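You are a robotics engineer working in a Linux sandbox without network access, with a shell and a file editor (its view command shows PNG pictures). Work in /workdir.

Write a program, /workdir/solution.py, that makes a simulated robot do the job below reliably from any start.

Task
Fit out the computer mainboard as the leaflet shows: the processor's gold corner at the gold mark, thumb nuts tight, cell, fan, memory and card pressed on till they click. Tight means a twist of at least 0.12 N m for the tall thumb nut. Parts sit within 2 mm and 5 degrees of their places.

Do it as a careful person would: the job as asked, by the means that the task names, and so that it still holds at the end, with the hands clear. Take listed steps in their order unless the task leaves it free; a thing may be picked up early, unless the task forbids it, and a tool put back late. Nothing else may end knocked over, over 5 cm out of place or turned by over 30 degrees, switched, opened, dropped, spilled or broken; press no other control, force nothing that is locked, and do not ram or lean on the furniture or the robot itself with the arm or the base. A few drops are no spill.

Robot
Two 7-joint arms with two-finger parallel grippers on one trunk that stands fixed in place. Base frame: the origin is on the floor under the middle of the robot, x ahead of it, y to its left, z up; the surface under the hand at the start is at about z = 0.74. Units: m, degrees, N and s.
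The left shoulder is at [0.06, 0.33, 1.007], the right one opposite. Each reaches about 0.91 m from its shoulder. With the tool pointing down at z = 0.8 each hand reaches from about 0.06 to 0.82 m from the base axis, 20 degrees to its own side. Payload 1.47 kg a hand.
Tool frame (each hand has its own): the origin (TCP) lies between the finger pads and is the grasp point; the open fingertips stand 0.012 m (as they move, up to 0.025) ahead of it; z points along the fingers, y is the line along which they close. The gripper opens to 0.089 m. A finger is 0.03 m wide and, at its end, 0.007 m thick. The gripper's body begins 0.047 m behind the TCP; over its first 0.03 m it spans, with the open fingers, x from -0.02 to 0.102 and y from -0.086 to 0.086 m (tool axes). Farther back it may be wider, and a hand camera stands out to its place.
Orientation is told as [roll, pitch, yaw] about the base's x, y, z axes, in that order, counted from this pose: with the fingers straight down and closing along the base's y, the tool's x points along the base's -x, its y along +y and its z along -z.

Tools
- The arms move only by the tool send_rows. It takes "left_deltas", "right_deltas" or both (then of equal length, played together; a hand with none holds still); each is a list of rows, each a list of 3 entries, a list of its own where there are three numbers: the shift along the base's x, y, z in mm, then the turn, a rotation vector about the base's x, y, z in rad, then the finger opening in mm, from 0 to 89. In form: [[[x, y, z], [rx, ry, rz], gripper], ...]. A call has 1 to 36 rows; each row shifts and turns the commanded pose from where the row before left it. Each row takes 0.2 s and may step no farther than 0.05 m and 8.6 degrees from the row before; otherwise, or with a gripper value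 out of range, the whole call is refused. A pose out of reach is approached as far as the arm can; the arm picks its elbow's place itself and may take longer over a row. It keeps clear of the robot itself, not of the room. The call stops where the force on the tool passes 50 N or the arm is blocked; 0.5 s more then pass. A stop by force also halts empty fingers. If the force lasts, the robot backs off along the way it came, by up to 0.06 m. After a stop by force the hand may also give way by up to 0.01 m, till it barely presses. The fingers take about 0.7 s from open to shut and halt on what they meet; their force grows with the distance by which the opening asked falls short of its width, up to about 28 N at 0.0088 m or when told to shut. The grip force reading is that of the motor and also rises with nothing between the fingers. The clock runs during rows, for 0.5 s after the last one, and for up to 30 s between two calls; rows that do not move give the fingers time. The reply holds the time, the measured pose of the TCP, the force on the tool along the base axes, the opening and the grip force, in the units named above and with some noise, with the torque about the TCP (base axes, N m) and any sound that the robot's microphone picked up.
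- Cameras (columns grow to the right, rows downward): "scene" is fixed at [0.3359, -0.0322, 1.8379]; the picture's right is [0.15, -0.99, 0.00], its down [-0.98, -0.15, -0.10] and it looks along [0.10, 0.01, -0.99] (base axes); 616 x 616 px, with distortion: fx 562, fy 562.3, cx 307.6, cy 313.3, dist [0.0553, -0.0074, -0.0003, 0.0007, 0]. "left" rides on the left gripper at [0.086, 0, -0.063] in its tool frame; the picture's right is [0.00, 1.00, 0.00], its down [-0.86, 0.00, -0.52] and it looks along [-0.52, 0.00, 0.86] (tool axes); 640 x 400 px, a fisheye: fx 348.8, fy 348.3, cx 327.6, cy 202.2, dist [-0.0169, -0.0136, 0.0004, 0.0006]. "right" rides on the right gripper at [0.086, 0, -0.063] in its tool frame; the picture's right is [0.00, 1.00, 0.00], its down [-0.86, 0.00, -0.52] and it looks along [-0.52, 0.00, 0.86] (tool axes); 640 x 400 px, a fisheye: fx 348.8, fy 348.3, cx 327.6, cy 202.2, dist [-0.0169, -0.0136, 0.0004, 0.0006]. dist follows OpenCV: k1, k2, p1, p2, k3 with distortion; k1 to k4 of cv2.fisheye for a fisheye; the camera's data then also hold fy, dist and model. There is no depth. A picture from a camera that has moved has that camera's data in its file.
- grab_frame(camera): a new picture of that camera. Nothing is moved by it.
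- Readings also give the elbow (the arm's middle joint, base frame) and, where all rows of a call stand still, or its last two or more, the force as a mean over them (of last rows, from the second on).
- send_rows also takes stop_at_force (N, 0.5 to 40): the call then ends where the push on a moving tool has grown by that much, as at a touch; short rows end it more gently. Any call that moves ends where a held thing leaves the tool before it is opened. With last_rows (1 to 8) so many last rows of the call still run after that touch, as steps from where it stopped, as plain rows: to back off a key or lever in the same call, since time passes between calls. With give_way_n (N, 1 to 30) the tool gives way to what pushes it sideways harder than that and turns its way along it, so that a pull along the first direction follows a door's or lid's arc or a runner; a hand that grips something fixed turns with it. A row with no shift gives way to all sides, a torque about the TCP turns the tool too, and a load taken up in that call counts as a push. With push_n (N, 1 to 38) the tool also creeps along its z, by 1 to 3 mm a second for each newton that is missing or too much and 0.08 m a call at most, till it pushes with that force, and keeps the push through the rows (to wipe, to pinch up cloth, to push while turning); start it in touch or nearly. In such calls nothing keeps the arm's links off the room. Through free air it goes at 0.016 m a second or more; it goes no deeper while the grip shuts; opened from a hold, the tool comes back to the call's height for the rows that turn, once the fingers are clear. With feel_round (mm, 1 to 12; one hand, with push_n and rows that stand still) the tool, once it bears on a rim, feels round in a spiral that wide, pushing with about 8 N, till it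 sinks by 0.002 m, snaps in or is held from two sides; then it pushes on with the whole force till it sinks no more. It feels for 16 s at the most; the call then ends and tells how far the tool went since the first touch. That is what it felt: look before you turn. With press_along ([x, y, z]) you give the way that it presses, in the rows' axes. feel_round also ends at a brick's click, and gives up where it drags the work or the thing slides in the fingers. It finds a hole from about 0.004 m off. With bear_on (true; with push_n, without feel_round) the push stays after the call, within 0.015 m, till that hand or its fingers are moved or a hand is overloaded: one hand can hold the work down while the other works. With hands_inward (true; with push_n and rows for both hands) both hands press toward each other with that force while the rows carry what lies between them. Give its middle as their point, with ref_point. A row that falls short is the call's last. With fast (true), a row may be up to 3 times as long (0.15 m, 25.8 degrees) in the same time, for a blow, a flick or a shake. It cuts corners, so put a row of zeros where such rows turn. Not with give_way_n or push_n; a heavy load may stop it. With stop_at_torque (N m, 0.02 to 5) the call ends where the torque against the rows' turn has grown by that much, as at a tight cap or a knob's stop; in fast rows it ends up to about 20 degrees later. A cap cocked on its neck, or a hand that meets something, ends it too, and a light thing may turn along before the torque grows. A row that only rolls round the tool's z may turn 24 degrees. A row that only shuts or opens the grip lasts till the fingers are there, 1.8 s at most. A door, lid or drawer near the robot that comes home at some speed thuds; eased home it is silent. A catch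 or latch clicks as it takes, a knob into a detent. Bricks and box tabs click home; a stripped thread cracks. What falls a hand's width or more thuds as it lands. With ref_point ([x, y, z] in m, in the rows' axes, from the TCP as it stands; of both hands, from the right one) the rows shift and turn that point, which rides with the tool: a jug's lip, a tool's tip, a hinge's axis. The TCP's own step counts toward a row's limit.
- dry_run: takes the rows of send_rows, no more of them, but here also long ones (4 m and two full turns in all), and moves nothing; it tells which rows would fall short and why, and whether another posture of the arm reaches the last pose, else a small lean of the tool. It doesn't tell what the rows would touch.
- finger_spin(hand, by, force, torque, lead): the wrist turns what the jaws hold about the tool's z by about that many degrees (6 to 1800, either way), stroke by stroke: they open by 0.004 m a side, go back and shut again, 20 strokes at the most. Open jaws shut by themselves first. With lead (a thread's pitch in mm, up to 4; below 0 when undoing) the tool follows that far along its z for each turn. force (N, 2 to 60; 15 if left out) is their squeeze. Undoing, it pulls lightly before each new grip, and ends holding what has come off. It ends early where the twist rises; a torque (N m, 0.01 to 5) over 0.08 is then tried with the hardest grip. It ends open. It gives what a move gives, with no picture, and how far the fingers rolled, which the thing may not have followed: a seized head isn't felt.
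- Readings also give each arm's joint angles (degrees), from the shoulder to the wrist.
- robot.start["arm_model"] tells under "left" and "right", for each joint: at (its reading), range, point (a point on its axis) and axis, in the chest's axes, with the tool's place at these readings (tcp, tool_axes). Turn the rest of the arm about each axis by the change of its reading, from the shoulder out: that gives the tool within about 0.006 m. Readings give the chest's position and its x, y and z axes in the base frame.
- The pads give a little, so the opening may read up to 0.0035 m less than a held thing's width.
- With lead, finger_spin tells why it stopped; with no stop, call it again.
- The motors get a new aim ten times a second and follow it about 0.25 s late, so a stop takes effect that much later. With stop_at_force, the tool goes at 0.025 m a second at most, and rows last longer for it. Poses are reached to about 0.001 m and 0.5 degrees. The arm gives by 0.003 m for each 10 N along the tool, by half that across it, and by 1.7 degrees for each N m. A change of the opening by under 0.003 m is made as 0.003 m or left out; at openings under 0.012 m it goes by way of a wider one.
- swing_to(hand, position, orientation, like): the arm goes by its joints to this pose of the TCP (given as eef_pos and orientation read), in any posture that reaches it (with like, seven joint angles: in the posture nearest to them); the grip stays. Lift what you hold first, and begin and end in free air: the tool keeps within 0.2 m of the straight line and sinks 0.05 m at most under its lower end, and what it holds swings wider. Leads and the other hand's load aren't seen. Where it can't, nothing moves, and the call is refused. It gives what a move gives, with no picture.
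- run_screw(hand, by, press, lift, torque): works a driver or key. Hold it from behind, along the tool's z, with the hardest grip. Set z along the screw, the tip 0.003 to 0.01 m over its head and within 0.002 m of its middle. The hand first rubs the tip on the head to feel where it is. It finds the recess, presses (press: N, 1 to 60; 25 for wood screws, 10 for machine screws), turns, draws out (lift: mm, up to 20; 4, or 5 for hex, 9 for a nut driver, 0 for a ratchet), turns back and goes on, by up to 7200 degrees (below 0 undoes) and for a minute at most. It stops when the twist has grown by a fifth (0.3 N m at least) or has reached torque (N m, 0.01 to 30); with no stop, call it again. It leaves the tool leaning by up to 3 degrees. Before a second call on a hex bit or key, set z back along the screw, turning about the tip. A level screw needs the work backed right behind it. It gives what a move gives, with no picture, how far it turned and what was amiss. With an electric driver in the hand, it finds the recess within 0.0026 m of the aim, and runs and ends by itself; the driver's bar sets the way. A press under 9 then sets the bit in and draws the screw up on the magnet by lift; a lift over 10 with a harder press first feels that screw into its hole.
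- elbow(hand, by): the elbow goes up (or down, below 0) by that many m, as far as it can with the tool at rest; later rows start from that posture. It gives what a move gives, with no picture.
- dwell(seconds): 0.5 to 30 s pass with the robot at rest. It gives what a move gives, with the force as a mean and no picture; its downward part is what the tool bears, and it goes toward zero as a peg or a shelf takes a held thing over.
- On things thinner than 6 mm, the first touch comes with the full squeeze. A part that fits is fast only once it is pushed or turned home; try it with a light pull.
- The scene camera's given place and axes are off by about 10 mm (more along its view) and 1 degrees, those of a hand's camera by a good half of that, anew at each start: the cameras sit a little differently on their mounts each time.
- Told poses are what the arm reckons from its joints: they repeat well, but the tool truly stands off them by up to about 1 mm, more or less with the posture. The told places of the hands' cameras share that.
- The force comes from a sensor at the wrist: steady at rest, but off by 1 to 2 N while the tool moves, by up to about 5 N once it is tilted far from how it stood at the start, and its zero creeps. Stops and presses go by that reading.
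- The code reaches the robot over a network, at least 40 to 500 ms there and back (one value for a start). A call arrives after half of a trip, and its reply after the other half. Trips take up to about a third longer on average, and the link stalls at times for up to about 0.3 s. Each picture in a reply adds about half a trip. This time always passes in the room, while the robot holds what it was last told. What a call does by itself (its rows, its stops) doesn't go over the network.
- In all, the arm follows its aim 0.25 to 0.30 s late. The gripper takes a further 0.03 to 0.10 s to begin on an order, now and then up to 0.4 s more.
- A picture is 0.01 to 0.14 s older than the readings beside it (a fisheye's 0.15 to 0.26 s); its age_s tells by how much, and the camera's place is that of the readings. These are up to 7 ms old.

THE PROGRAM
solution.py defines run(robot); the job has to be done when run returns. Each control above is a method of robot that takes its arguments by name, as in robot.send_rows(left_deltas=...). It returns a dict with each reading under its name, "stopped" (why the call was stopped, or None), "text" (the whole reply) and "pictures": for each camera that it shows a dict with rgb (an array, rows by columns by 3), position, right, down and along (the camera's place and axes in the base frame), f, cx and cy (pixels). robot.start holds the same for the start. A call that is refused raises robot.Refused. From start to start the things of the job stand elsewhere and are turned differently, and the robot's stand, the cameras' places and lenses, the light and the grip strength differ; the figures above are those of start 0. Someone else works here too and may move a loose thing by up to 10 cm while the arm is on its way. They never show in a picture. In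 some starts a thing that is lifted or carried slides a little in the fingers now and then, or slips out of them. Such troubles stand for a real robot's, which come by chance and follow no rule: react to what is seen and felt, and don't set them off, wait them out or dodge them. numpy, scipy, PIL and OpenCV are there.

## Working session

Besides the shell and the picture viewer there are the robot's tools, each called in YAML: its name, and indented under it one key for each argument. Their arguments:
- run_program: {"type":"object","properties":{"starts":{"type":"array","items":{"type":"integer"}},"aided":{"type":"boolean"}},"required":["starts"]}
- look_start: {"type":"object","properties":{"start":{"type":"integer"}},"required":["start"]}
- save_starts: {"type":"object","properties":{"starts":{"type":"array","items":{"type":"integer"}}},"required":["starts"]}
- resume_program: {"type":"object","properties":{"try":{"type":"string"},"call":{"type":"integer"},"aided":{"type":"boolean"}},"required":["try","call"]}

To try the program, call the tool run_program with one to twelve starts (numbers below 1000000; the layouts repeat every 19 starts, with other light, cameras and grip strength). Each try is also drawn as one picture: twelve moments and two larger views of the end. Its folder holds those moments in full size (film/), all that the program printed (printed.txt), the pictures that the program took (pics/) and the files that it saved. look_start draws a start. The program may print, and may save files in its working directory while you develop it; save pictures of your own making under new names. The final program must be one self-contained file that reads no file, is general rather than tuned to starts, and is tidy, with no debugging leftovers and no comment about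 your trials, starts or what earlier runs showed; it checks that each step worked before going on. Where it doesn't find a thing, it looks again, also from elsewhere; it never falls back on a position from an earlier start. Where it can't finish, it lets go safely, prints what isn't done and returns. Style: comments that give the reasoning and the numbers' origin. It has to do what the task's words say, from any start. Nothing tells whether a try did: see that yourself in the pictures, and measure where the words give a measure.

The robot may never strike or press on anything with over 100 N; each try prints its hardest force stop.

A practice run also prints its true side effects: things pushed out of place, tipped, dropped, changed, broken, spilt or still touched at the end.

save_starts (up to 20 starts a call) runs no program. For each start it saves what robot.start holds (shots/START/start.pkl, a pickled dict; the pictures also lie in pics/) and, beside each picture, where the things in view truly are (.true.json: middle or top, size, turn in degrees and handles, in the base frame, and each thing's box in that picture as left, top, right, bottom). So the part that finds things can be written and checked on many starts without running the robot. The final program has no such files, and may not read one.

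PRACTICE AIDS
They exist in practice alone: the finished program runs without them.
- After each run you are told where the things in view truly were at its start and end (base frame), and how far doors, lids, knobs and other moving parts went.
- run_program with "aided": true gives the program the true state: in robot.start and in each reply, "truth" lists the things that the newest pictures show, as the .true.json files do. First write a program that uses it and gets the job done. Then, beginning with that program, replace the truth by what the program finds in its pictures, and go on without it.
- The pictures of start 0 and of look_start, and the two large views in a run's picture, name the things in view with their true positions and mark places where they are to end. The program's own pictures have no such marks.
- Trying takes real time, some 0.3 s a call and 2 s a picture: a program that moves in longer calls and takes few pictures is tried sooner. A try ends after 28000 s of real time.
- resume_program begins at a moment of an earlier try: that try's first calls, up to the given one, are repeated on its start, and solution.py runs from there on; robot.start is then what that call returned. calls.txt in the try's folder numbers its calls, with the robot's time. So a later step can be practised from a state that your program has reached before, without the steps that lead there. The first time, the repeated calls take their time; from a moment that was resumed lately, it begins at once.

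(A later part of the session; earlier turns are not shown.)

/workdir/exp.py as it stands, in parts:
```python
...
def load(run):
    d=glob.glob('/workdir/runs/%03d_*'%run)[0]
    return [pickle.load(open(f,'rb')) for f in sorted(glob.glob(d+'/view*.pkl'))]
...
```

```bash
cd /workdir; grep -v "^left_\|^right\|^chest\|^clock\|pic" runs/012_start0/log.txt | cut -c1-330; echo; grep -v "^left_\|^right\|^chest\|^clock\|pic" runs/011_start0/log.txt | cut -c1-200 | tail -32; cat runs/012_start0/printed.txt | tail
```

```text
  fit board [629.2  20.8 756.8] yaw -88.1 tilt 0.0 share 0.63 moved [-0.  -0.1 -0. ]
#2 t=516 R send_ 3 rows [0 0 0] 2deg g8.0  -> [624.5, 0.8, 832.0] [0.2, 0.2, -59.0] F [0.2, -0.1, -0.9] T [-0.01, 0.05, 0.03] o17.7 25.6 q [17, 46, 20, 75, -16, 61, -82]  (5.6s)
#3 t=517 R send_ 3 rows [0 0 0] 2deg g8.0  -> [624.5, 0.8, 832.0] [0.2, 0.2, -61.0] F [0.3, 0.0, -0.9] T [0.01, 0.06, 0.03] o17.7 25.4 q [17, 46, 19, 75, -15, 61, -81]  (4.8s)
#4 t=519 R send_ 3 rows [0 0 0] 2deg g8.0  -> [624.5, 0.8, 832.0] [0.2, 0.2, -63.1] F [0.6, 0.0, -0.5] T [0.0, 0.12, 0.04] o17.7 26.2 q [18, 46, 19, 75, -15, 61, -79]  (3.8s)
{'name': 'tall thumb nut', 'centre': [0.625, 0.001, 0.793], 'size': [0.018, 0.018, 0.045], 'yaw': 129.0, 'tilt': 0, 'foot_top_z': [0.77, 0.815]}
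#6 t=521 R send_ 3 rows [0 0 0] 2deg g8.0  -> [624.5, 0.8, 832.0] [0.2, 0.2, -65.2] F [0.2, 0.0, -0.3] T [0.01, 0.06, 0.04] o17.7 25.9 q [18, 46, 18, 75, -15, 61, -77]  (4.2s)
#7 t=523 R send_ 3 rows [0 0 0] 2deg g8.0  -> [624.4, 0.9, 832.0] [0.2, 0.2, -67.0] F [0.6, 0.1, -0.9] T [-0.03, 0.09, 0.04] o17.7 26.2 q [18, 46, 18, 75, -14, 61, -75]  (3.1s)
#8 t=524 R send_ 3 rows [0 0 0] 2deg g8.0  -> [624.4, 0.9, 832.0] [0.2, 0.2, -69.0] F [0.6, 0.1, -1.1] T [-0.02, 0.09, 0.04] o17.7 25.5 q [18, 45, 18, 75, -14, 61, -73]  (3.7s)
{'name': 'tall thumb nut', 'centre': [0.625, 0.001, 0.793], 'size': [0.018, 0.018, 0.045], 'yaw': 124.0, 'tilt': 0, 'foot_top_z': [0.77, 0.815]}
#10 t=527 R send_ 3 rows [0 0 0] 2deg g8.0  -> [624.4, 1.0, 832.0] [0.2, 0.2, -71.1] F [0.5, 0.0, -0.7] T [0.01, 0.1, 0.05] o17.7 25.9 q [18, 45, 17, 75, -14, 61, -71]  (3.5s)
#11 t=528 R send_ 3 rows [0 0 0] 2deg g8.0  -> [624.4, 0.9, 832.0] [0.2, 0.2, -73.0] F [0.6, -0.1, -0.8] T [0.05, 0.11, 0.05] o17.1 26.4 q [19, 45, 17, 75, -14, 61, -70]  (3.1s)
#12 t=530 R send_ 3 rows [0 0 0] 2deg g8.0  -> [624.4, 0.9, 832.0] [0.2, 0.2, -74.9] F [0.4, 0.2, -1.0] T [-0.02, 0.07, 0.05] o17.1 25.5 q [19, 45, 17, 75, -13, 61, -68]  (3.6s)
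{'name': 'tall thumb nut', 'centre': [0.625, 0.001, 0.793], 'size': [0.018, 0.018, 0.045], 'yaw': 120.0, 'tilt': 0, 'foot_top_z': [0.77, 0.815]}
#14 t=532 R send_ 3 rows [0 0 0] 2deg g8.0  -> [624.3, 1.0, 832.0] [0.1, 0.2, -77.0] F [0.5, 0.4, -0.6] T [-0.06, 0.09, 0.08] o17.1 25.6 q [19, 45, 16, 75, -13, 61, -66]  (5.1s)
#15 t=534 R send_ 3 rows [0 0 0] 2deg g8.0  -> [624.3, 1.1, 832.0] [0.1, 0.2, -79.0] F [0.4, -0.1, -0.5] T [0.03, 0.06, 0.07] o17.7 25.6 q [20, 45, 16, 75, -13, 61, -64]  (3.8s)
#16 t=535 R send_ 3 rows [0 0 0] 2deg g8.0  -> [624.3, 1.1, 832.0] [0.1, 0.2, -81.0] F [0.6, 0.3, -0.3] T [-0.03, 0.08, 0.08] o17.7 25.7 q [20, 45, 16, 75, -12, 61, -62]  (3.7s)
{'name': 'tall thumb nut', 'centre': [0.625, 0.001, 0.793], 'size': [0.018, 0.018, 0.045], 'yaw': 116.0, 'tilt': 0, 'foot_top_z': [0.77, 0.815]}
  fit board [629.2  20.7 756.7] yaw -88.1 tilt 0.0 share 0.62 moved [ 0.  -0.1 -0.1]
#19 t=538 R send_ 3 rows [0 0 0] 0deg g26.0  -> [624.3, 1.1, 832.0] [0.1, 0.2, -81.0] F [0.5, 0.1, -0.6] T [-0.02, 0.07, 0.0] o26.4 0.1 q [20, 45, 16, 75, -12, 61, -62]  (3.7s)
#20 t=540 R send_ 6 rows [0. 0. 0.] 30deg g26.0  -> [624.4, 1.0, 832.1] [0.5, 0.1, -51.3] F [0.6, -0.5, -0.8] T [0.07, 0.11, 0.0] o26.4 0.0 q [16, 46, 21, 76, -17, 61, -89]  (2.2s)
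#21 t=542 R send_ 3 rows [0 0 0] 0deg g8.0  -> [624.4, 0.9, 832.1] [0.5, 0.1, -51.4] F [-0.1, -0.4, -1.0] T [0.02, 0.07, -0.02] o17.7 21.4 q [16, 46, 21, 76, -17, 61, -89]  (3.8s)
#22 t=544 R send_ 12 rows [0 0 0] 36deg g8.0 {'stop_at_torque': 0.2} -> [624.5, 0.8, 832.1] [0.4, 0.0, -55.0] F [0.3, -0.1, -0.6] T [0.0, 0.09, -0.08] o17.7 21.3 q [16, 46, 20, 76, -16, 61, -86] ['stopped in row 3 (right hand): the torque grew by the amount asked'] (4.0s)
stopped in row 3 (right hand): the torque grew by the amount asked; the commanded pose is now the measured one
{'name': 'tall thumb nut', 'centre': [0.625, 0.001, 0.793], 'size': [0.018, 0.018, 0.045], 'yaw': 113.0, 'tilt': 0, 'foot_top_z': [0.77, 0.815]}
#24 t=546 R send_ 3 rows [0 0 0] 0deg g26.0  -> [624.5, 0.8, 832.1] [0.4, 0.0, -55.0] F [0.4, -0.2, -0.6] T [0.02, 0.07, 0.0] o26.4 0.1 q [16, 46, 20, 76, -16, 61, -86]  (3.8s)
#25 t=558 R finge  {'by': 90, 'force': 15, 'torque': 0.2, 'lead': 0.8} -> [624.5, 0.7, 832.2] [0.4, 0.1, -61.3] F [0.2, -0.1, -0.7] T [0.01, 0.03, -0.01] o26.4 0.0 q [17, 46, 19, 76, -16, 61, -80] ['fingers rolled: 1.0', 'strokes: 2', 'stopped: the twist at the wrist rose to the torque asked for'] (24.8s)
fingers rolled: 1.0
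strokes: 2
stopped: the twist at the wrist rose to the torque asked for
  fit board [629.2  20.7 756.7] yaw -88.1 tilt 0.0 share 0.63 moved [0.1 0.  0. ]
{'name': 'tall thumb nut', 'centre': [0.625, 0.001, 0.793], 'size': [0.018, 0.018, 0.045], 'yaw': 107.0, 'tilt': 0, 'foot_top_z': [0.77, 0.815]}

#14 t=449 R send_ 1 rows [0 0 0] 0deg g8.0  -> [624.4, 1.3, 834.2] [-0.1, -0.1, -41.4] F [-0.6, -1.3, -0.1] T [-0.05, 0.18, -0.01] o17.7 26.4 q [16, 46, 22, 74, -18, 63, -99]  (2.2s)
#15 t=452 R send_ 10 rows [ 0.   0.  -0.5] 216deg g8.0 {'stop_at_torque': 0.1} -> [624.6, 1.5, 833.6] [0.1, 0.1, 102.2] F [-1.6, -2.0, -0.2] T [-0.07, 0.18, -0.01] o17.7 26.0 q [43, 46, -19, 74, 15, 6
#16 t=456 R send_ 11 rows [0. 0. 0.] 216deg g26.0  -> [624.7, 2.0, 833.4] [0.0, 0.0, -41.3] F [0.4, -0.1, -0.8] T [0.02, 0.07, -0.02] o26.4 0.3 q [16, 46, 22, 74, -18, 62, -99]  (4.9s)
{'name': 'tall thumb nut', 'centre': [0.625, 0.001, 0.796], 'size': [0.018, 0.018, 0.045], 'yaw': -7.0, 'tilt': 0, 'foot_top_z': [0.773, 0.818]}
#18 t=458 R send_ 3 rows [ 0.1 -0.3  1.4] 0deg g26.0  -> [624.9, 2.1, 834.2] [0.1, 0.0, -41.9] F [0.0, 0.1, -0.6] T [-0.01, 0.01, -0.01] o26.4 0.1 q [16, 46, 22, 74, -18, 62, -98]  (1.6s)
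#19 t=459 R send_ 1 rows [0 0 0] 0deg g8.0  -> [624.5, 1.6, 834.6] [-0.1, 0.1, -41.9] F [-2.4, -1.0, -0.2] T [-0.07, 0.09, -0.02] o18.0 27.2 q [16, 46, 22, 74, -18, 63, -98]  (2.2s)
#20 t=462 R send_ 10 rows [ 0.   0.  -0.5] 216deg g8.0 {'stop_at_torque': 0.1} -> [624.5, 1.2, 834.3] [-0.1, 0.1, 102.0] F [-2.3, -1.2, -0.4] T [-0.04, 0.05, 0.01] o18.0 26.8 q [43, 46, -19, 75, 15, 6
#21 t=465 R send_ 11 rows [0. 0. 0.] 216deg g26.0  -> [624.9, 1.8, 834.4] [0.0, -0.1, -41.8] F [0.7, -0.1, -0.9] T [0.01, 0.11, -0.01] o26.4 0.1 q [16, 46, 22, 74, -18, 62, -98]  (4.6s)
#22 t=467 R send_ 1 rows [0 0 0] 0deg g8.0  -> [624.5, 1.4, 834.2] [-0.1, -0.1, -41.9] F [-1.2, -1.2, -0.3] T [-0.07, 0.11, -0.01] o18.0 26.5 q [16, 46, 22, 74, -18, 63, -98]  (2.6s)
#23 t=470 R send_ 10 rows [ 0.   0.  -0.5] 216deg g8.0 {'stop_at_torque': 0.1} -> [624.3, 1.8, 833.6] [0.1, 0.2, 102.0] F [-3.0, -1.8, 0.8] T [-0.03, 0.1, 0.0] o18.0 26.1 q [43, 46, -19, 74, 15, 62, 1
#24 t=474 R send_ 11 rows [0. 0. 0.] 216deg g26.0  -> [624.7, 1.7, 832.7] [0.0, -0.1, -41.6] F [0.4, -0.1, -0.7] T [0.01, 0.08, -0.01] o25.5 0.1 q [15, 47, 22, 74, -18, 62, -98]  (6.6s)
#25 t=475 R send_ 1 rows [0 0 0] 0deg g8.0  -> [624.5, 1.3, 832.8] [-0.1, 0.0, -41.7] F [-1.2, -1.8, -0.1] T [0.0, 0.15, 0.0] o18.0 25.6 q [16, 47, 22, 74, -18, 63, -98]  (3.1s)
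#26 t=478 R send_ 10 rows [ 0.   0.  -0.5] 216deg g8.0 {'stop_at_torque': 0.1} -> [624.3, 1.7, 832.2] [0.2, 0.1, 101.9] F [-2.6, -2.1, -0.7] T [0.07, 0.09, -0.01] o17.7 25.4 q [43, 46, -19, 74, 15, 62
#27 t=482 R send_ 11 rows [0. 0. 0.] 216deg g26.0  -> [624.8, 1.6, 832.5] [-0.3, 0.2, -41.8] F [0.1, 0.0, -0.7] T [0.01, 0.02, -0.01] o26.4 0.0 q [16, 47, 22, 74, -18, 63, -98]  (5.4s)
{'name': 'tall thumb nut', 'centre': [0.625, 0.001, 0.794], 'size': [0.018, 0.018, 0.045], 'yaw': 65.0, 'tilt': 0, 'foot_top_z': [0.772, 0.817]}
#29 t=484 R send_ 3 rows [0.  0.1 0.8] 0deg g26.0  -> [624.6, 1.6, 832.4] [0.1, -0.1, -41.5] F [0.7, 0.1, -0.8] T [-0.01, 0.12, -0.01] o26.4 0.1 q [16, 46, 22, 75, -18, 62, -98]  (1.7s)
#30 t=485 R send_ 1 rows [0 0 0] 0deg g8.0  -> [624.4, 1.3, 832.4] [0.0, -0.1, -41.5] F [-0.9, -1.0, -0.5] T [-0.02, 0.1, -0.01] o17.7 25.2 q [16, 46, 22, 75, -18, 62, -98]  (2.4s)
#31 t=488 R send_ 10 rows [ 0.   0.  -0.5] 216deg g8.0 {'stop_at_torque': 0.1} -> [624.4, 1.5, 831.9] [0.4, -0.3, 102.2] F [0.4, -1.2, -0.5] T [0.02, 0.11, -0.02] o17.7 25.4 q [41, 46, -16, 74, 14, 62
#32 t=492 R send_ 11 rows [0. 0. 0.] 216deg g26.0  -> [625.3, 1.3, 831.6] [0.3, -0.1, -41.3] F [0.5, -0.5, -0.5] T [0.07, 0.08, 0.0] o26.4 0.1 q [15, 46, 22, 75, -18, 62, -99]  (5.1s)
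#33 t=493 R send_ 1 rows [0 0 0] 0deg g8.0  -> [624.5, 0.9, 832.0] [0.1, -0.1, -41.4] F [-1.6, -2.6, 0.3] T [0.0, 0.13, 0.01] o17.7 21.0 q [16, 46, 22, 75, -18, 62, -99]  (3.2s)
#34 t=496 R send_ 10 rows [ 0.   0.  -0.5] 216deg g8.0 {'stop_at_torque': 0.1} -> [624.5, 1.5, 831.3] [0.4, -0.2, 102.3] F [0.1, -1.4, -0.9] T [-0.01, 0.07, 0.01] o17.7 21.0 q [41, 46, -16, 74, 14, 62
#35 t=499 R send_ 11 rows [0. 0. 0.] 216deg g26.0  -> [625.0, 1.5, 831.3] [0.1, 0.0, -41.6] F [0.5, -0.2, -1.0] T [0.02, 0.09, -0.01] o26.4 0.0 q [16, 47, 22, 75, -18, 62, -98]  (3.4s)
#36 t=500 R send_ 1 rows [0 0 0] 0deg g8.0  -> [624.6, 1.1, 831.4] [0.0, 0.0, -41.7] F [-1.5, -1.6, -0.1] T [-0.02, 0.09, -0.01] o18.0 25.9 q [16, 47, 22, 75, -18, 62, -98]  (2.3s)
#37 t=503 R send_ 10 rows [ 0.   0.  -0.5] 216deg g8.0 {'stop_at_torque': 0.1} -> [624.6, 1.7, 830.6] [0.5, 0.0, 102.2] F [-2.9, -2.8, -0.3] T [0.04, 0.03, 0.03] o18.0 26.1 q [42, 46, -17, 74, 14, 62,
#38 t=507 R send_ 11 rows [0. 0. 0.] 216deg g26.0  -> [624.9, 2.0, 829.7] [0.1, -0.2, -41.4] F [0.4, 0.0, -0.7] T [0.0, 0.07, -0.01] o26.4 0.1 q [16, 47, 22, 75, -18, 62, -98]  (3.4s)
{'name': 'tall thumb nut', 'centre': [0.625, 0.001, 0.793], 'size': [0.018, 0.018, 0.045], 'yaw': 139.0, 'tilt': 0, 'foot_top_z': [0.77, 0.815]}
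#40 t=509 R send_ 3 rows [-0.1 -0.3  2.2] 0deg g26.0  -> [624.7, 1.7, 832.0] [0.3, 0.2, -41.5] F [0.4, 0.1, -0.8] T [-0.03, 0.07, -0.01] o26.4 0.1 q [15, 46, 23, 75, -18, 62, -99]  (1.5s)
#41 t=510 R send_ 1 rows [0 0 0] 0deg g8.0  -> [624.6, 1.2, 832.3] [0.3, 0.2, -41.5] F [-0.6, -0.9, -0.5] T [-0.01, 0.08, -0.01] o18.0 26.3 q [15, 46, 23, 75, -18, 62, -99]  (1.6s)
#42 t=512 R send_ 10 rows [ 0.   0.  -0.5] 216deg g8.0 {'stop_at_torque': 0.1} -> [624.5, 1.2, 832.2] [0.2, 0.2, -57.4] F [0.2, 0.0, -0.4] T [-0.03, 0.09, -0.01] o17.7 25.9 q [17, 46, 20, 75, -16, 61,
stopped in row 3 (right hand): the torque grew by the amount asked; the commanded pose is now the measured one
#43 t=514 R dwell  {'seconds': 1} -> [624.5, 1.2, 832.3] [0.2, 0.2, -57.4] F [0.5, 0.0, -0.5] T [-0.01, 0.09, -0.01] o17.7 26.3 q [17, 46, 20, 75, -16, 61, -84]  (3.7s)
{'name': 'tall thumb nut', 'centre': [0.625, 0.001, 0.793], 'size': [0.018, 0.018, 0.045], 'yaw': 133.0, 'tilt': 0, 'foot_top_z': [0.77, 0.815]}
```

```bash
cd /workdir; for d in runs/019_* runs/020_*; do echo -n "$(basename $d) "; grep "^cal " $d/log.txt | cut -c5-110 | tr '\n' '|' | sed 's/tilt 0.0//g; s/\(0\.[0-9][0-9]\)[0-9]*/\1/g'; echo; done; python3 -c "
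import pickle
for s in range(19):
    d='/workdir/runs/%03d_start%d'%(19 if s in (1,2,3,5,6,7,8,9) else 20,s)
    st=pickle.load(open(d+'/start.pkl','rb')); print(s,st['chest position'],st['chest axes'][0],st['left_eef_pos'],st['right_eef_pos'],[t['foot_top_z'] for t in st['truth'] if 'board' in t['name']])
"; head -30 runs/020_start10/log.txt | cut -c1-220
```

```text
019_start1 left [618.2 -34.7 756.9] yaw -89.9  0.88 [ 5.61 -0.49  2.82]|right [617.9 -34.6 756.6] yaw -89.6  0.83 [ 2.79 -2.29  6.91]|
019_start2 left [682.9  25.2 755.7] yaw -96.6  0.88 [ 1.71  2.01 -4.48]|right [683.4  26.3 756.8] yaw -95.9  0.86 [-1.77  3.28  7.84]|
019_start3 left [636.4  10.4 758. ] yaw -91.7  0.84 [-0.62  1.65 -6.8 ]|right [636.6   9.4 757.5] yaw -92.0  0.85 [ 4.    3.3  -2.32]|
019_start4 left [618.   15.7 757.6] yaw -89.6  0.85 [ 1.14 -1.57  2.37]|right [617.9  15.9 755.6] yaw -89.4  0.83 [-0.53  0.4   4.72]|
019_start5 left [583.2  95.9 756.7] yaw 86.1  0.87 [-1.77 -0.63  1.67]|right [583.3  96.6 756.5] yaw 86.4  0.87 [-8.75  7.01 -5.27]|
019_start6 left [601.9 101.6 756.8] yaw -90.2  0.88 [ 0.33 -0.5  -8.29]|right [602.  100.9 755.9] yaw -90.3  0.83 [-3.62  1.84  2.56]|
019_start7 left [638.9   3.5 758.9] yaw -83.9  0.88 [ 3.73 -0.58  4.83]|right [638.9   3.9 756.8] yaw -83.7  0.85 [-0.8  -4.55  4.18]|
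019_start8 left [645.4  70.9 756.9] yaw -86.3  0.86 [-6.13  0.22 -5.16]|right [645.5  70.9 753.3] yaw -85.6  0.86 [-1.98 -4.7  -3.92]|
019_start9 left [655.9 103.4 757. ] yaw 84.0  0.90 [-6.1  -3.6   9.29]|right [656.9 109.8 761. ] yaw 83.3  0.87 [ 0.14 -0.01  0.07]|
020_start0 left [629.1  21.  757. ] yaw -88.2  0.85 [2.57 3.57 7.91]|right [628.8  20.8 757.4] yaw -88.6  0.85 [-1.15 -3.55  7.92]|
020_start10 left [666.1  54.  756.2] yaw -85.1  0.82 [ 1.69 -4.34  4.32]|right [666.5  53.7 756.9] yaw -85.0  0.87 [-2.78 -4.28 -0.52]|
020_start11 left [618.   15.3 756.6] yaw -89.8  0.84 [-1.94 -4.14  4.1 ]|right [618.1  15.1 755.9] yaw -89.9  0.86 [-4.38 -1.93 -3.9 ]|
020_start12 left [581.6   5.2 756.8] yaw -93.0  0.88 [  2.21   7.47 -11.66]|right [581.6   4.8 756.9] yaw -93.2  0.86 [-1.35 -0.27 11.89]|
020_start13 left [614.7  20.1 757.1] yaw -91.0  0.89 [ 1.82  5.36 -3.24]|right [614.5  21.5 756.7] yaw -91.3  0.83 [-0.4   0.46  5.2 ]|
020_start14 left [602.4 108.3 756.7] yaw -91.9  0.89 [0.69 1.1  3.27]|right [603.  107.5 756.1] yaw -91.7  0.87 [ 3.31 -3.56 -9.09]|
020_start15 left [638.9 -33.6 758.4] yaw -96.2  0.81 [ 1.33  2.62 -3.84]|right [638.4 -33.5 756.1] yaw -96.1  0.86 [-0.15 -1.26  3.71]|
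020_start16 left [605.2   6.1 757.2] yaw -86.4  0.87 [-2.3   7.96 -4.41]|right [603.9   4.6 756.6] yaw -86.6  0.86 [-0.78  7.93 -5.25]|
020_start17 left [621.7  51.7 755.8] yaw -87.7  0.88 [ 3.24 -0.05  6.51]|right [622.5  51.6 755.1] yaw -88.1  0.86 [-0.51  6.4  -2.16]|
020_start18 left [642.9  55.9 756. ] yaw -93.7  0.87 [-0.1  -4.05  0.66]|right [642.4  54.7 756.8] yaw -94.1  0.86 [-1.56 -3.22 -2.22]|
020_start4 left [618.   15.8 757.6] yaw -89.5  0.85 [ 1.   -1.63  2.37]|right [617.8  15.8 756.1] yaw -89.6  0.84 [-0.27  0.94  4.16]|
0 [0.0002, 0.0001, 1.0071] [1.0, 0.0004, 0.0] [0.4264, 0.1797, 1.0766] [0.5413, -0.2852, 0.9875] [[0.74, 0.783]]
1 [0.0002, 0.0002, 1.007] [1.0, 0.0004, 0.0] [0.4701, 0.6435, 0.9854] [0.5042, -0.2407, 0.9825] [[0.74, 0.783]]
2 [-0.0, 0.0, 1.007] [1.0, 0.0004, 0.0] [0.4915, 0.251, 0.9984] [0.4356, -0.1563, 1.0096] [[0.74, 0.783]]
3 [0.0001, -0.0001, 1.007] [1.0, 0.0004, 0.0] [0.5512, 0.3044, 1.0202] [0.4382, -0.1501, 1.0554] [[0.74, 0.783]]
4 [0.0002, 0.0001, 1.0071] [1.0, 0.0004, 0.0] [0.4219, 0.1905, 1.0513] [0.3987, -0.2352, 1.0405] [[0.74, 0.783]]
5 [-0.0001, 0.0, 1.007] [1.0, 0.0004, 0.0] [0.3885, 0.2514, 1.0672] [0.4556, -0.0813, 1.0425] [[0.74, 0.783]]
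6 [0.0001, -0.0, 1.007] [1.0, 0.0004, 0.0] [0.5563, 0.3499, 0.9811] [0.4302, -0.1705, 1.0202] [[0.74, 0.783]]
7 [0.0, 0.0001, 1.007] [1.0, 0.0004, 0.0] [0.4339, 0.1616, 1.0098] [0.4186, -0.1978, 1.0412] [[0.74, 0.783]]
8 [-0.0, 0.0001, 1.0072] [1.0, 0.0, 0.0] [0.4959, 0.1989, 0.989] [0.4463, -0.1243, 1.0169] [[0.74, 0.783]]
9 [0.0, -0.0001, 1.0069] [1.0, 0.0, 0.0] [0.2897, 0.6581, 1.0566] [0.3881, -0.0556, 1.07] [[0.74, 0.783]]
10 [0.0001, 0.0, 1.0071] [1.0, 0.0004, 0.0] [0.5188, 0.3348, 1.0149] [0.4354, -0.1571, 1.0393] [[0.74, 0.783]]
11 [-0.0, 0.0001, 1.0069] [1.0, 0.0004, 0.0] [0.4374, 0.1509, 1.0506] [0.3663, -0.139, 1.0899] [[0.74, 0.783]]
12 [0.0001, -0.0, 1.0071] [1.0, 0.0004, 0.0] [0.4352, 0.158, 1.027] [0.4114, -0.2125, 1.0215] [[0.74, 0.783]]
13 [0.0, 0.0001, 1.0071] [1.0, 0.0004, 0.0] [0.4588, 0.2331, 1.0475] [0.4248, -0.1825, 1.0071] [[0.74, 0.783]]
14 [-0.0, 0.0001, 1.0071] [1.0, 0.0, 0.0] [0.4194, 0.3307, 1.0258] [0.4531, -0.0979, 1.0405] [[0.74, 0.783]]
15 [-0.0001, -0.0001, 1.007] [1.0, 0.0004, 0.0] [0.4174, 0.2002, 1.0807] [0.4331, -0.1628, 1.0044] [[0.74, 0.783]]
16 [0.0, -0.0001, 1.0071] [1.0, 0.0004, 0.0] [0.423, 0.1882, 1.0834] [0.4119, -0.2111, 1.037] [[0.74, 0.783]]
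17 [0.0002, -0.0002, 1.007] [1.0, 0.0004, 0.0] [0.4474, 0.2425, 0.9915] [0.4401, -0.144, 1.044] [[0.74, 0.783]]
18 [-0.0, 0.0, 1.0072] [1.0, 0.0, 0.0] [0.3811, 0.2627, 1.057] [0.4461, -0.1223, 0.993] [[0.74, 0.783]]
wall 02:39:48
#1 t=4 R swing   -> [329.2, -320.0, 980.4] [-0.2, -0.1, -180.0] F [0.0, -0.1, -0.1] T [0.02, 0.01, 0.0] o88.8 0.1 q [2, -42, 0, 150, 0, 72, 2]  (4.2s)
#2 t=9 L swing   -> [518.4, 69.9, 981.8] [0.1, 31.0, 179.8] F [-0.1, 0.0, -0.1] T [0.01, -0.02, 0.0] o88.8 0.0 q [29, -5, 4, 129, -31, 32, 56]  (4.1s)
#3 t=11 L send_ 3 rows [0 0 0] 0deg g20.0  -> [518.3, 70.3, 981.6] [0.1, 31.0, -180.0] F [-0.1, 0.0, -0.1] T [0.01, -0.02, 0.0] o19.6 0.0 q [29, -5, 4, 129, -31, 32, 57]  (1.7s)
#4 pic left
board [660.2  58.7 759.9] yaw -85.1 tilt 0.5
#5 t=13 L swing   -> [636.9, 56.3, 855.5] [-0.1, -0.1, -160.4] F [-0.2, 0.4, 0.2] T [-0.07, -0.04, 0.0] o19.6 0.1 q [25, 39, 0, 80, 0, 61, 45]  (1.8s)
#6 t=14 L send_ 1 rows [0 0 0] 0deg g20.0  -> [636.5, 56.3, 855.5] [-0.2, -0.1, -160.4] F [0.0, 0.2, -0.1] T [-0.04, 0.0, 0.0] o19.6 0.0 q [25, 39, 0, 80, 0, 61, 45]  (0.8s)
#7 pic left
  near [ 2.3 -1.2  1.8]
#8 t=17 L swing   -> [636.5, 56.6, 855.5] [-0.1, -0.1, -75.5] F [0.0, 0.2, 0.0] T [-0.02, 0.0, 0.0] o19.6 0.1 q [27, 39, -2, 80, 2, 61, 129]  (2.9s)
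#9 t=18 L send_ 1 rows [0 0 0] 0deg g20.0  -> [636.6, 56.6, 855.5] [-0.1, -0.1, -75.6] F [-0.1, 0.2, 0.0] T [-0.03, -0.02, 0.0] o19.6 0.2 q [27, 39, -2, 80, 2, 61, 129]  (0.9s)
#10 pic left
  near [-3.3 -4.   0.1]
#11 t=23 L swing   -> [636.5, 56.4, 855.5] [-0.1, 0.0, 109.8] F [0.0, 0.3, -0.1] T [-0.04, 0.0, 0.0] o19.6 0.1 q [25, 39, 1, 80, -1, 61, -44]  (4.0s)
#12 t=24 L send_ 1 rows [0 0 0] 0deg g20.0  -> [636.5, 56.4, 855.5] [-0.1, 0.0, 109.8] F [0.2, 0.2, 0.0] T [-0.03, 0.03, 0.0] o19.6 0.1 q [25, 39, 1, 80, -1, 61, -44]  (1.4s)
#13 pic left
  near [ 0.1 -0.2  0. ]
#14 t=27 L swing   -> [636.1, 56.7, 855.4] [-0.1, 0.0, 24.6] F [-0.1, 0.4, -0.1] T [-0.06, 0.0, 0.01] o19.6 0.0 q [26, 39, 0, 80, 0, 61, -130]  (2.8s)
#15 t=28 L send_ 1 rows [0 0 0] 0deg g20.0  -> [636.2, 56.5, 855.6] [-0.1, -0.1, 24.7] F [-0.2, 0.5, -0.1] T [-0.08, -0.03, 0.0] o19.6 0.1 q [26, 39, 0, 80, 0, 60, -130]  (1.0s)
#16 pic left
  near [-0.1  0.1  0.1]
cal left [666.1  54.  756.2] yaw -85.1 tilt 0.0 0.8283362689151884 [ 1.69 -4.34  4.32]
#17 t=33 L swing   -> [698.5, 99.9, 901.5] [0.1, 31.0, -179.8] F [-0.2, 0.3, 0.1] T [-0.02, -0.02, -0.01] o19.6 0.0 q [23, 28, -2, 102, -25, 24, 42]  (3.9s)
#18 t=34 L send_ 1 rows [0 0 0] 0deg g20.0  -> [698.5, 99.7, 901.4] [0.0, 31.0, -179.8] F [-0.2, 0.1, -0.1] T [0.0, -0.03, -0.01] o19.6 0.1 q [23, 28, -2, 102, -25, 24, 42]  (0.5s)
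#19 pic left
#20 t=36 L swing   -> [738.1, 380.3, 901.3] [0.0, 31.0, -179.9] F [-0.1, 0.3, 0.1] T [-0.03, -0.01, -0.02] o19.6 0.0 q [-4, 27, 0, 104, 7, 18, -10]  (2.0s)
#21 t=37 L send_ 1 rows [0 0 0] 0deg g20.0  -> [738.2, 380.0, 901.4] [-0.1, 31.0, -180.0] F [-0.4, 0.2, 0.0] T [-0.01, -0.06, -0.01] o19.6 0.0 q [-4, 27, 0, 104, 7, 18, -10]  (0.9s)
#22 pic left
#23 t=39 L swing   -> [558.2, 379.7, 901.0] [0.0, 31.0, -179.9] F [-0.1, 0.2, -0.1] T [-0.02, -0.02, -0.01] o19.6 0.2 q [-10, -2, 6, 145, 18, 7, -22]  (1.9s)
```

```bash
cd /workdir; for r in 7 8; do echo "=========== $r"; cat runs/$(printf %03d $r)_start0/solution.py | tail -n +3 | cut -c1-250; done; W=175 ./lg 7 | head -60
```

```text
=========== 7
def run(robot):
    r,L,R,V=begin(robot,'/workdir/cal0.pkl')
    # micro moves
    T=at([600,60,880],-20); L.swing(T)
    for d in ([0,0,0],[0,0,0],[.2,0,0],[.2,0,0],[.2,0,0],[-.2,0,0],[-.2,0,0],[-.2,0,0],[0,0,.2],[0,0,.2],[0,0,-.2],[0,0,-.2],[0,.3,0],[0,-.3,0],[0,0,-10],[0,0,0],[0,0,10],[0,0,-10]):
        L.send([[d,[0,0,0],88]])
    # gripper portraits
    L.swing(at([450,250,1050],0))
    R.set_jaws(40)
    R.swing(shift(450,30,900)@hand(90,60)); R.send(R.still(2))
    G=R.pose; pickle.dump((G,R.opening),open('G.pkl','wb'))
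    for p,y,l in (([430,60,1050],90,0),([330,-40,1020],180,0),([560,-20,1030],0,0),([450,130,900],90,-30)):
        T=at(p,y,l); log(L.chain.solve(T))
        try: L.swing(T); L.send(L.still(2)); L.look('grip')
        except Exception as e: log(e)
        L.move(shift(0,60,60)@L.pose)
    R.swing(at([420,-330,950],0))
    B=shift(629,21,756.8)@turn(z=-88.2)
    # processor
    P=shift(560,205,751.4)@turn(z=-90); S=SH['processor']
    L.jaws=42; G=grasp(apply(P,[0,0,2]),0,30); travel(L,shift(z=35)@G)
    P,v=fit(L,S,P,[3,3,.5,.1,.1,3],'cpu'); G=grasp(apply(P,[0,0,2]),yaw_of(P)+90,30)
    L.move(G,stop_at_force=4); L.settle(G,0.4); L.set_jaws(25); H=inv(L.pose)@P; H[1,3]=0
    L.move(shift(z=60)@L.pose); goal=shift(*SOCKET,3.1)
    L.move(shift(z=60)@B@goal@inv(H)); L.move(shift(z=15)@B@goal@inv(H))
    B,v=board(L,B); H=inhand(L,S,H,v)
    T=B@goal@inv(H); L.move(shift(z=3)@T); L.look('over'); L.move(shift(z=-1.5)@T,pace=.5,stop_at_force=3); log('  cpu at',ps(inv(B)@L.pose@H))
    L.look('set'); L.set_jaws(36); L.move(shift(z=40)@L.pose); B,v=board(L,B); p,s=refine(S,[v],B@goal,[1,1,1,1,1,2]); log('  cpu is',ps(inv(B)@p),s); truth(r,'processor')
    # cell
    P=shift(560,290,751.4); S=SH['coin cell']
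    L.jaws=32; G=grasp(apply(P,[0,0,0.5]),0,20); travel(L,shift(z=35)@G)
    P,v=fit(L,S,P,[3,3,.3,0,0,0],'cell'); G=grasp(apply(P,[0,0,0.7]),0,20)
    L.move(G,stop_at_force=4); L.settle(G,0.4); L.set_jaws(15); H=inv(L.pose)@P; H[1,3]=0
    L.move(shift(z=60)@L.pose); goal=shift(*HOLDER,1)@turn(z=90)
    L.move(shift(z=60)@B@goal@inv(H)); L.move(shift(z=15)@B@goal@inv(H))
    B,v=board(L,B); H=inhand(L,S,H,v,(1.5,.2,.5,0,0,0))
    T=B@goal@inv(H); L.move(shift(z=4)@T); L.move(shift(z=-1)@T,pace=.5,stop_at_force=3); log('  cell at',ps(inv(B)@L.pose@H))
    L.look('set'); L.set_jaws(28); L.move(shift(z=30)@L.pose); L.set_jaws(0); B,v=board(L,B); truth(r,'coin cell')
    G=grasp(apply(B,[*HOLDER,4.2]),0,0); L.move(shift(z=5)@G); L.move(shift(z=-8)@G,pace=.5,stop_at_force=15); L.send(L.still(2))
    L.move(shift(z=40)@L.pose); B,v=board(L,B); truth(r,'coin cell')
=========== 8
def run(robot):
    r,L,R,V=begin(robot,'/workdir/cal0.pkl'); L.jaws=0
    B=shift(629.2,20.7,756.8)@turn(z=-88.2)
    G=grasp(apply(B,[*HOLDER,5.9]),0,0); L.move(shift(z=2)@G)
    for f in (5,18,22,26,30):
        x=L.send(L.still(12),push_n=f); log('  top',L.pose[2,3]-tip_z(0)-756.8)
        if 'click' in x['text']: break
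    L.move(shift(z=40)@L.pose); B,v=board(L,B); truth(r,'coin cell')
    # processor
    P=shift(560,203,751.4)@turn(z=-90); S=SH['processor']
    L.jaws=34; G=grasp(apply(P,[0,0,2]),0,30); travel(L,shift(z=25)@G)
    P,v=fit(L,S,P,[3,3,.5,.1,.1,3],'cpu'); G=grasp(apply(P,[0,0,0]),yaw_of(P)+90,30)
    L.move(shift(z=6)@G); L.move(G,stop_at_force=2,pace=.5); log('  tips',L.pose[2,3]-tip_z(34)-751.4); L.set_jaws(25); H=inv(L.pose)@P; H[1,3]=0
    L.move(shift(z=60)@L.pose); goal=shift(*SOCKET,3.1)
    if L.opening<28:
        L.jaws=48; G=grasp(apply(P,[0,0,-1]),0,37.5); L.move(shift(z=25)@G)
        P,v=fit(L,S,P,[3,3,.5,.1,.1,3],'cpu'); G=grasp(apply(P,[0,0,-1]),yaw_of(P)+90,37.5)
        L.move(G); L.set_jaws(32); H=inv(L.pose)@P; H[1,3]=0;  L.move(shift(z=60)@L.pose)
    L.move(shift(z=60)@B@goal@inv(H),shift(z=12)@B@goal@inv(H))
    B,v=board(L,B); H=inhand(L,S,H,v)
    T=B@goal@inv(H); L.move(shift(z=5)@T); L.look('over'); L.move(shift(z=-1.5)@T,pace=.5,stop_at_force=3); log('  cpu at',ps(inv(B)@L.pose@H))
    L.look('set'); L.set_jaws(L.opening+6); L.move(shift(z=40)@L.pose); B,v=board(L,B); p,s=refine(S,[v],B@goal,[1,1,1,1,1,2]); log('  cpu is',ps(inv(B)@p),s); truth(r,'processor')
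    # spacers
    S=SH['nylon spacer']
    for p,stud in zip(([718,228,744.4],[618,328,744.4],[388,355,740.4],[423,43,740.4]),STUDS):
        P=shift(*p); L.jaws=24; G=grasp(apply(P,[0,0,5]),0,12); travel(L,shift(z=25)@G,860)
        P,v=fit(L,S,P,[3,3,.3,0,0,0],'spacer'); G=grasp(apply(P,[0,0,5]),0,12)
        L.move(G); L.set_jaws(6); H=inv(L.pose)@P; H[1,3]=0
        L.move(shift(z=70)@L.pose); goal=shift(*stud,0)@turn(z=90)
        L.move(shift(z=60)@B@goal@inv(H),shift(z=32)@B@goal@inv(H))
        B,v=board(L,B); H=inhand(L,S,H,v,(1.5,.2,.5,0,0,0))
        T=B@goal@inv(H); L.move(shift(z=28)@T); log('  spacer at',ps(inv(B)@L.pose@H),stud); L.move(shift(z=20)@T,pace=1,stop_at_force=5); log('  spacer at',ps(inv(B)@L.pose@H))
        L.move(shift(z=4)@T,pace=3,stop_at_force=5); log('  spacer at',ps(inv(B)@L.pose@H))
        L.set_jaws(18); L.move(shift(z=45)@L.pose); B,v=board(L,B)
    truth(r,'nylon spacer')
#1 L swing   -> [599.8,59.6,880.1] [-0.2,0.1,160.1] F [-0.1,-0.1,0.2] T [0.0,-0.02,-0.01] o88.8 0.0  
#2 L 1 [0 0 0] g88.0  -> [599.6,59.8,880.1] [-0.2,0.1,160.0] F [0.1,0.0,0.0] T [0.0,0.01,0.0] o88.8 0.0  
#3 L 1 [0 0 0] g88.0  -> [599.6,59.8,880.0] [-0.2,0.1,160.0] F [-0.1,0.1,0.2] T [-0.02,-0.02,0.0] o88.8 0.1  
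#4 L 1 [0.2 0.  0. ] g88.0  -> [600.4,60.0,879.9] [-0.2,0.1,160.0] F [-0.2,0.0,0.1] T [0.01,-0.04,0.0] o88.8 0.1  
#5 L 1 [0.2 0.  0. ] g88.0  -> [600.5,59.9,880.1] [-0.2,0.1,160.0] F [-0.2,-0.2,0.2] T [0.03,-0.03,0.01] o88.8 0.1  
#6 L 1 [0.2 0.  0. ] g88.0  -> [600.5,60.0,880.1] [-0.2,0.1,160.0] F [-0.2,-0.1,-0.1] T [0.01,-0.04,0.01] o88.8 0.0  
#7 L 1 [-0.2  0.   0. ] g88.0  -> [600.5,60.0,880.1] [-0.2,0.1,160.0] F [-0.1,-0.3,-0.1] T [0.06,-0.03,0.01] o88.8 0.1  
#8 L 1 [-0.2  0.   0. ] g88.0  -> [600.5,60.0,880.1] [-0.2,0.1,160.0] F [-0.4,-0.1,-0.1] T [0.02,-0.06,0.0] o88.8 0.1  
#9 L 1 [-0.2  0.   0. ] g88.0  -> [600.5,59.9,880.1] [-0.2,0.1,160.0] F [-0.3,-0.3,0.0] T [0.04,-0.05,0.0] o88.8 0.0  
#10 L 1 [0.  0.  0.2] g88.0  -> [600.5,59.9,880.1] [-0.2,0.1,160.0] F [-0.1,-0.1,0.1] T [0.02,-0.02,0.0] o88.8 0.1  
#11 L 1 [0.  0.  0.2] g88.0  -> [600.5,59.9,880.1] [-0.2,0.1,160.0] F [-0.5,0.0,-0.1] T [0.01,-0.08,0.0] o88.8 0.1  
#12 L 1 [ 0.   0.  -0.2] g88.0  -> [600.5,60.0,880.1] [-0.2,0.1,160.0] F [-0.2,0.2,-0.1] T [-0.03,-0.04,0.01] o88.8 0.0  
#13 L 1 [ 0.   0.  -0.2] g88.0  -> [600.5,59.9,880.1] [-0.2,0.1,160.0] F [-0.1,-0.1,0.1] T [0.02,-0.02,0.01] o88.8 0.0  
#14 L 1 [0.  0.3 0. ] g88.0  -> [600.5,60.0,880.1] [-0.2,0.1,160.0] F [-0.2,-0.1,-0.1] T [0.01,-0.05,0.01] o88.8 0.1  
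#15 L 1 [ 0.  -0.3  0. ] g88.0  -> [600.5,60.0,880.1] [-0.2,0.1,160.0] F [-0.5,0.1,-0.2] T [-0.02,-0.09,0.01] o88.8 0.0  
#16 L 1 [  0   0 -10] g88.0  -> [599.8,59.6,870.2] [-0.2,0.1,160.0] F [-0.4,-0.1,0.0] T [0.03,-0.07,0.0] o88.8 0.0  
#17 L 1 [0 0 0] g88.0  -> [599.9,59.8,870.2] [-0.2,0.1,160.0] F [-0.2,-0.2,0.3] T [0.04,-0.04,-0.01] o88.8 0.1  
#18 L 1 [ 0  0 10] g88.0  -> [599.5,59.9,879.8] [-0.2,0.1,160.0] F [-0.2,0.1,-0.5] T [-0.01,-0.03,0.0] o88.8 0.0  
#19 L 1 [  0   0 -10] g88.0  -> [599.9,59.7,870.2] [-0.2,0.1,160.0] F [0.0,-0.2,0.2] T [0.03,-0.02,0.02] o88.8 0.0  
#20 L swing   -> [449.9,249.9,1050.5] [0.2,0.1,-180.0] F [0.0,-0.2,0.4] T [0.02,-0.01,0.0] o88.8 0.0  
#21 R 3 [0 0 0] g40.0  -> [541.1,-285.5,987.5] [0.0,-0.1,0.0] F [0.0,-0.1,0.0] T [0.02,0.0,-0.01] o39.6 0.2  
#22 R swing   -> [450.0,29.7,900.1] [-0.1,59.8,-90.2] F [0.2,-0.4,0.4] T [-0.02,0.02,0.03] o39.6 0.0  
#23 R 2 [0 0 0] g40.0  -> [450.0,30.2,900.2] [0.1,59.8,-89.9] F [-0.1,-0.3,0.5] T [-0.03,0.0,-0.01] o39.6 0.1  
[[ 36.16  -4.21   0.   108.     0.    76.2  126.14]]
#24 L swing   -> [429.7,60.0,1050.1] [-0.1,0.1,-90.1] F [-0.3,0.0,0.2] T [0.01,-0.05,0.0] o88.8 0.1  
#25 L 2 [0 0 0] g88.0  -> [429.8,60.1,1050.2] [-0.1,0.0,-90.1] F [-0.3,0.2,0.1] T [-0.01,-0.05,0.0] o88.8 0.1  
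#27 L 5 [ 0. 60. 60.] g88.0  -> [429.5,120.1,1110.2] [-0.1,0.0,-90.1] F [-0.1,-0.1,0.0] T [0.01,-0.02,0.0] o88.8 0.0  
[[  53.92   -3.85    0.    112.51    0.     71.33 -126.1 ]]
#28 L swing   -> [330.0,-39.6,1019.9] [0.2,-0.1,0.0] F [-0.1,-0.1,0.1] T [0.03,-0.03,0.0] o88.8 0.0  
#29 L 2 [0 0 0] g88.0  -> [330.1,-39.6,1020.0] [0.2,-0.1,0.1] F [-0.3,0.0,0.0] T [0.0,-0.04,0.0] o88.8 0.1  
#31 L 5 [ 0. 60. 60.] g88.0  -> [329.9,20.1,1080.3] [0.1,-0.1,0.1] F [-0.4,-0.3,0.0] T [0.05,-0.07,0.01] o88.8 0.1  
[[35.03 28.27  0.   68.52  0.   83.21 35.01]]
#32 L swing   -> [559.9,-20.5,1029.8] [0.0,-0.1,179.9] F [-0.1,-0.3,-0.2] T [0.05,-0.02,0.0] o88.8 0.0  
#33 L 2 [0 0 0] g88.0  -> [559.8,-20.5,1030.2] [0.1,0.0,179.9] F [-0.3,0.2,0.1] T [-0.04,-0.07,0.0] o88.8 0.0  
#35 L 5 [ 0. 60. 60.] g88.0  -> [559.8,39.8,1090.2] [0.1,0.0,179.9] F [-0.1,-0.1,0.0] T [0.03,-0.02,0.0] o88.8 0.1  
[[ 16.32  -4.73   0.   138.45  42.22  45.57  76.24]]
#36 L swing   -> [449.8,129.9,900.3] [0.0,-30.1,-89.8] F [-0.3,0.1,0.2] T [-0.01,-0.05,0.01] o88.8 0.0  
#37 L 2 [0 0 0] g88.0  -> [450.0,129.8,900.3] [0.0,-30.1,-90.0] F [-0.7,0.0,0.0] T [-0.01,-0.11,0.05] o88.8 0.1  
#39 L 5 [ 0. 60. 60.] g88.0  -> [450.0,190.1,960.0] [0.0,-30.1,-90.0] F [-0.8,0.0,0.2] T [0.0,-0.12,0.05] o88.8 0.0  
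#40 R swing   -> [420.0,-330.8,950.2] [0.1,-0.1,-180.0] F [0.0,-0.1,-0.4] T [0.03,0.02,0.0] o39.6 0.1  
#41 L swing   -> [560.0,204.1,900.0] [-0.2,-0.1,179.7] F [-0.3,0.1,0.1] T [-0.01,-0.05,0.0] o88.8 0.1  
#42 L 5 [  0.    0.9 -87. ] g42.0  -> [559.6,206.2,813.1] [0.2,0.2,-179.9] F [-0.3,0.1,0.1] T [-0.02,-0.06,0.0] o42.0 0.0  
  fit cpu [560.  204.9 751.4] yaw -90.1 tilt 0.0 share 0.82 moved [-0.  -0.1  0. ]
#44 L 3 [  0.4  -1.3 -35. ] g42.0 {'F': 4} -> [559.8,204.5,777.7] [0.2,0.2,-179.9] F [-0.1,0.0,0.4] T [0.0,-0.03,0.0] o42.0 0.1  
#45 L 3 [0.2 0.4 0.4] g42.0  -> [560.4,205.0,778.2] [-0.2,-0.4,-179.9] F [-0.2,-0.2,0.1] T [0.03,-0.05,0.0] o42.0 0.1  
#46 L 3 [-0.4 -0.1 -0.1] 1deg g42.0  -> [560.2,204.9,778.3] [-0.3,0.1,179.6] F [-0.3,0.0,0.3] T [0.02,-0.06,0.0] o42.0 0.0  
#47 L 3 [-0.2 -0.  -0.2] g42.0  -> [560.2,205.0,778.3] [0.2,0.2,179.6] F [-0.1,0.2,0.1] T [-0.01,-0.02,0.01] o42.0 0.1  
#48 L 3 [0 0 0] g25.0  -> [561.3,205.0,780.2] [0.3,0.3,-179.9] F [-0.7,0.8,3.5] T [-0.02,-0.03,0.0] o24.9 0.1  
#49 L 4 [ 0.  0. 60.] g25.0  -> [559.6,204.9,837.8] [0.2,0.2,-179.9] F [0.1,0.0,0.1] T [0.02,0.0,0.0] o24.9 0.1  
#50 L 7 [ 102.1 -164.7   10.9] 2deg g25.0  -> [661.9,40.4,848.9] [0.3,-0.1,-178.2] F [-0.4,0.0,0.0] T [0.02,-0.05,0.0] o24.9 0.0  
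#51 L 4 [ -0.2  -0.2 -45.2] g25.0  -> [661.4,40.6,803.5] [0.2,0.4,-178.2] F [-0.1,0.0,-0.1] T [0.0,-0.03,0.0] o24.9 0.0  
  fit board [629.2  20.9 756.8] yaw -88.2 tilt 0.0 share 0.81 moved [ 0.2 -0.1  0. ]
  in hand [-0.78 -0.   -0.1   0.02 -0.24 -0.02] [[68.   11.51]]
#53 L 3 [  1.2  -0.4 -11.9] g25.0  -> [663.1,39.8,792.2] [0.7,0.4,-177.7] F [-0.2,0.0,0.3] T [0.0,-0.03,0.0] o24.9 0.0  
#55 L 13 [-0.5  0.4 -5.1] g25.0 {'F': 3} -> [662.7,39.8,786.7] [0.2,0.9,-177.7] F [-0.1,-0.2,0.2] T [0.04,-0.02,0.0] o24.9 0.1  
  cpu at [-17.7  32.3   1.2] yaw 0.3 tilt 0.4
#57 L 3 [0 0 0] g36.0  -> [662.8,39.6,786.9] [0.1,0.8,-177.9] F [-0.6,0.3,1.5] T [0.07,-0.02,0.0] o36.0 0.4  
#58 L 3 [ 0.  0. 40.] g36.0  -> [663.0,39.9,827.0] [0.1,0.9,-177.9] F [-0.3,-0.2,-0.1] T [0.03,-0.05,-0.01] o36.0 0.0  
  fit board [629.3  20.7 757. ] yaw -88.1 tilt 0.0 share 0.75 moved [ 0.1 -0.2  0.2]
  cpu is [-17.6  32.4   2.9] yaw 1.5 tilt 0.2 0.2031936267381973
```

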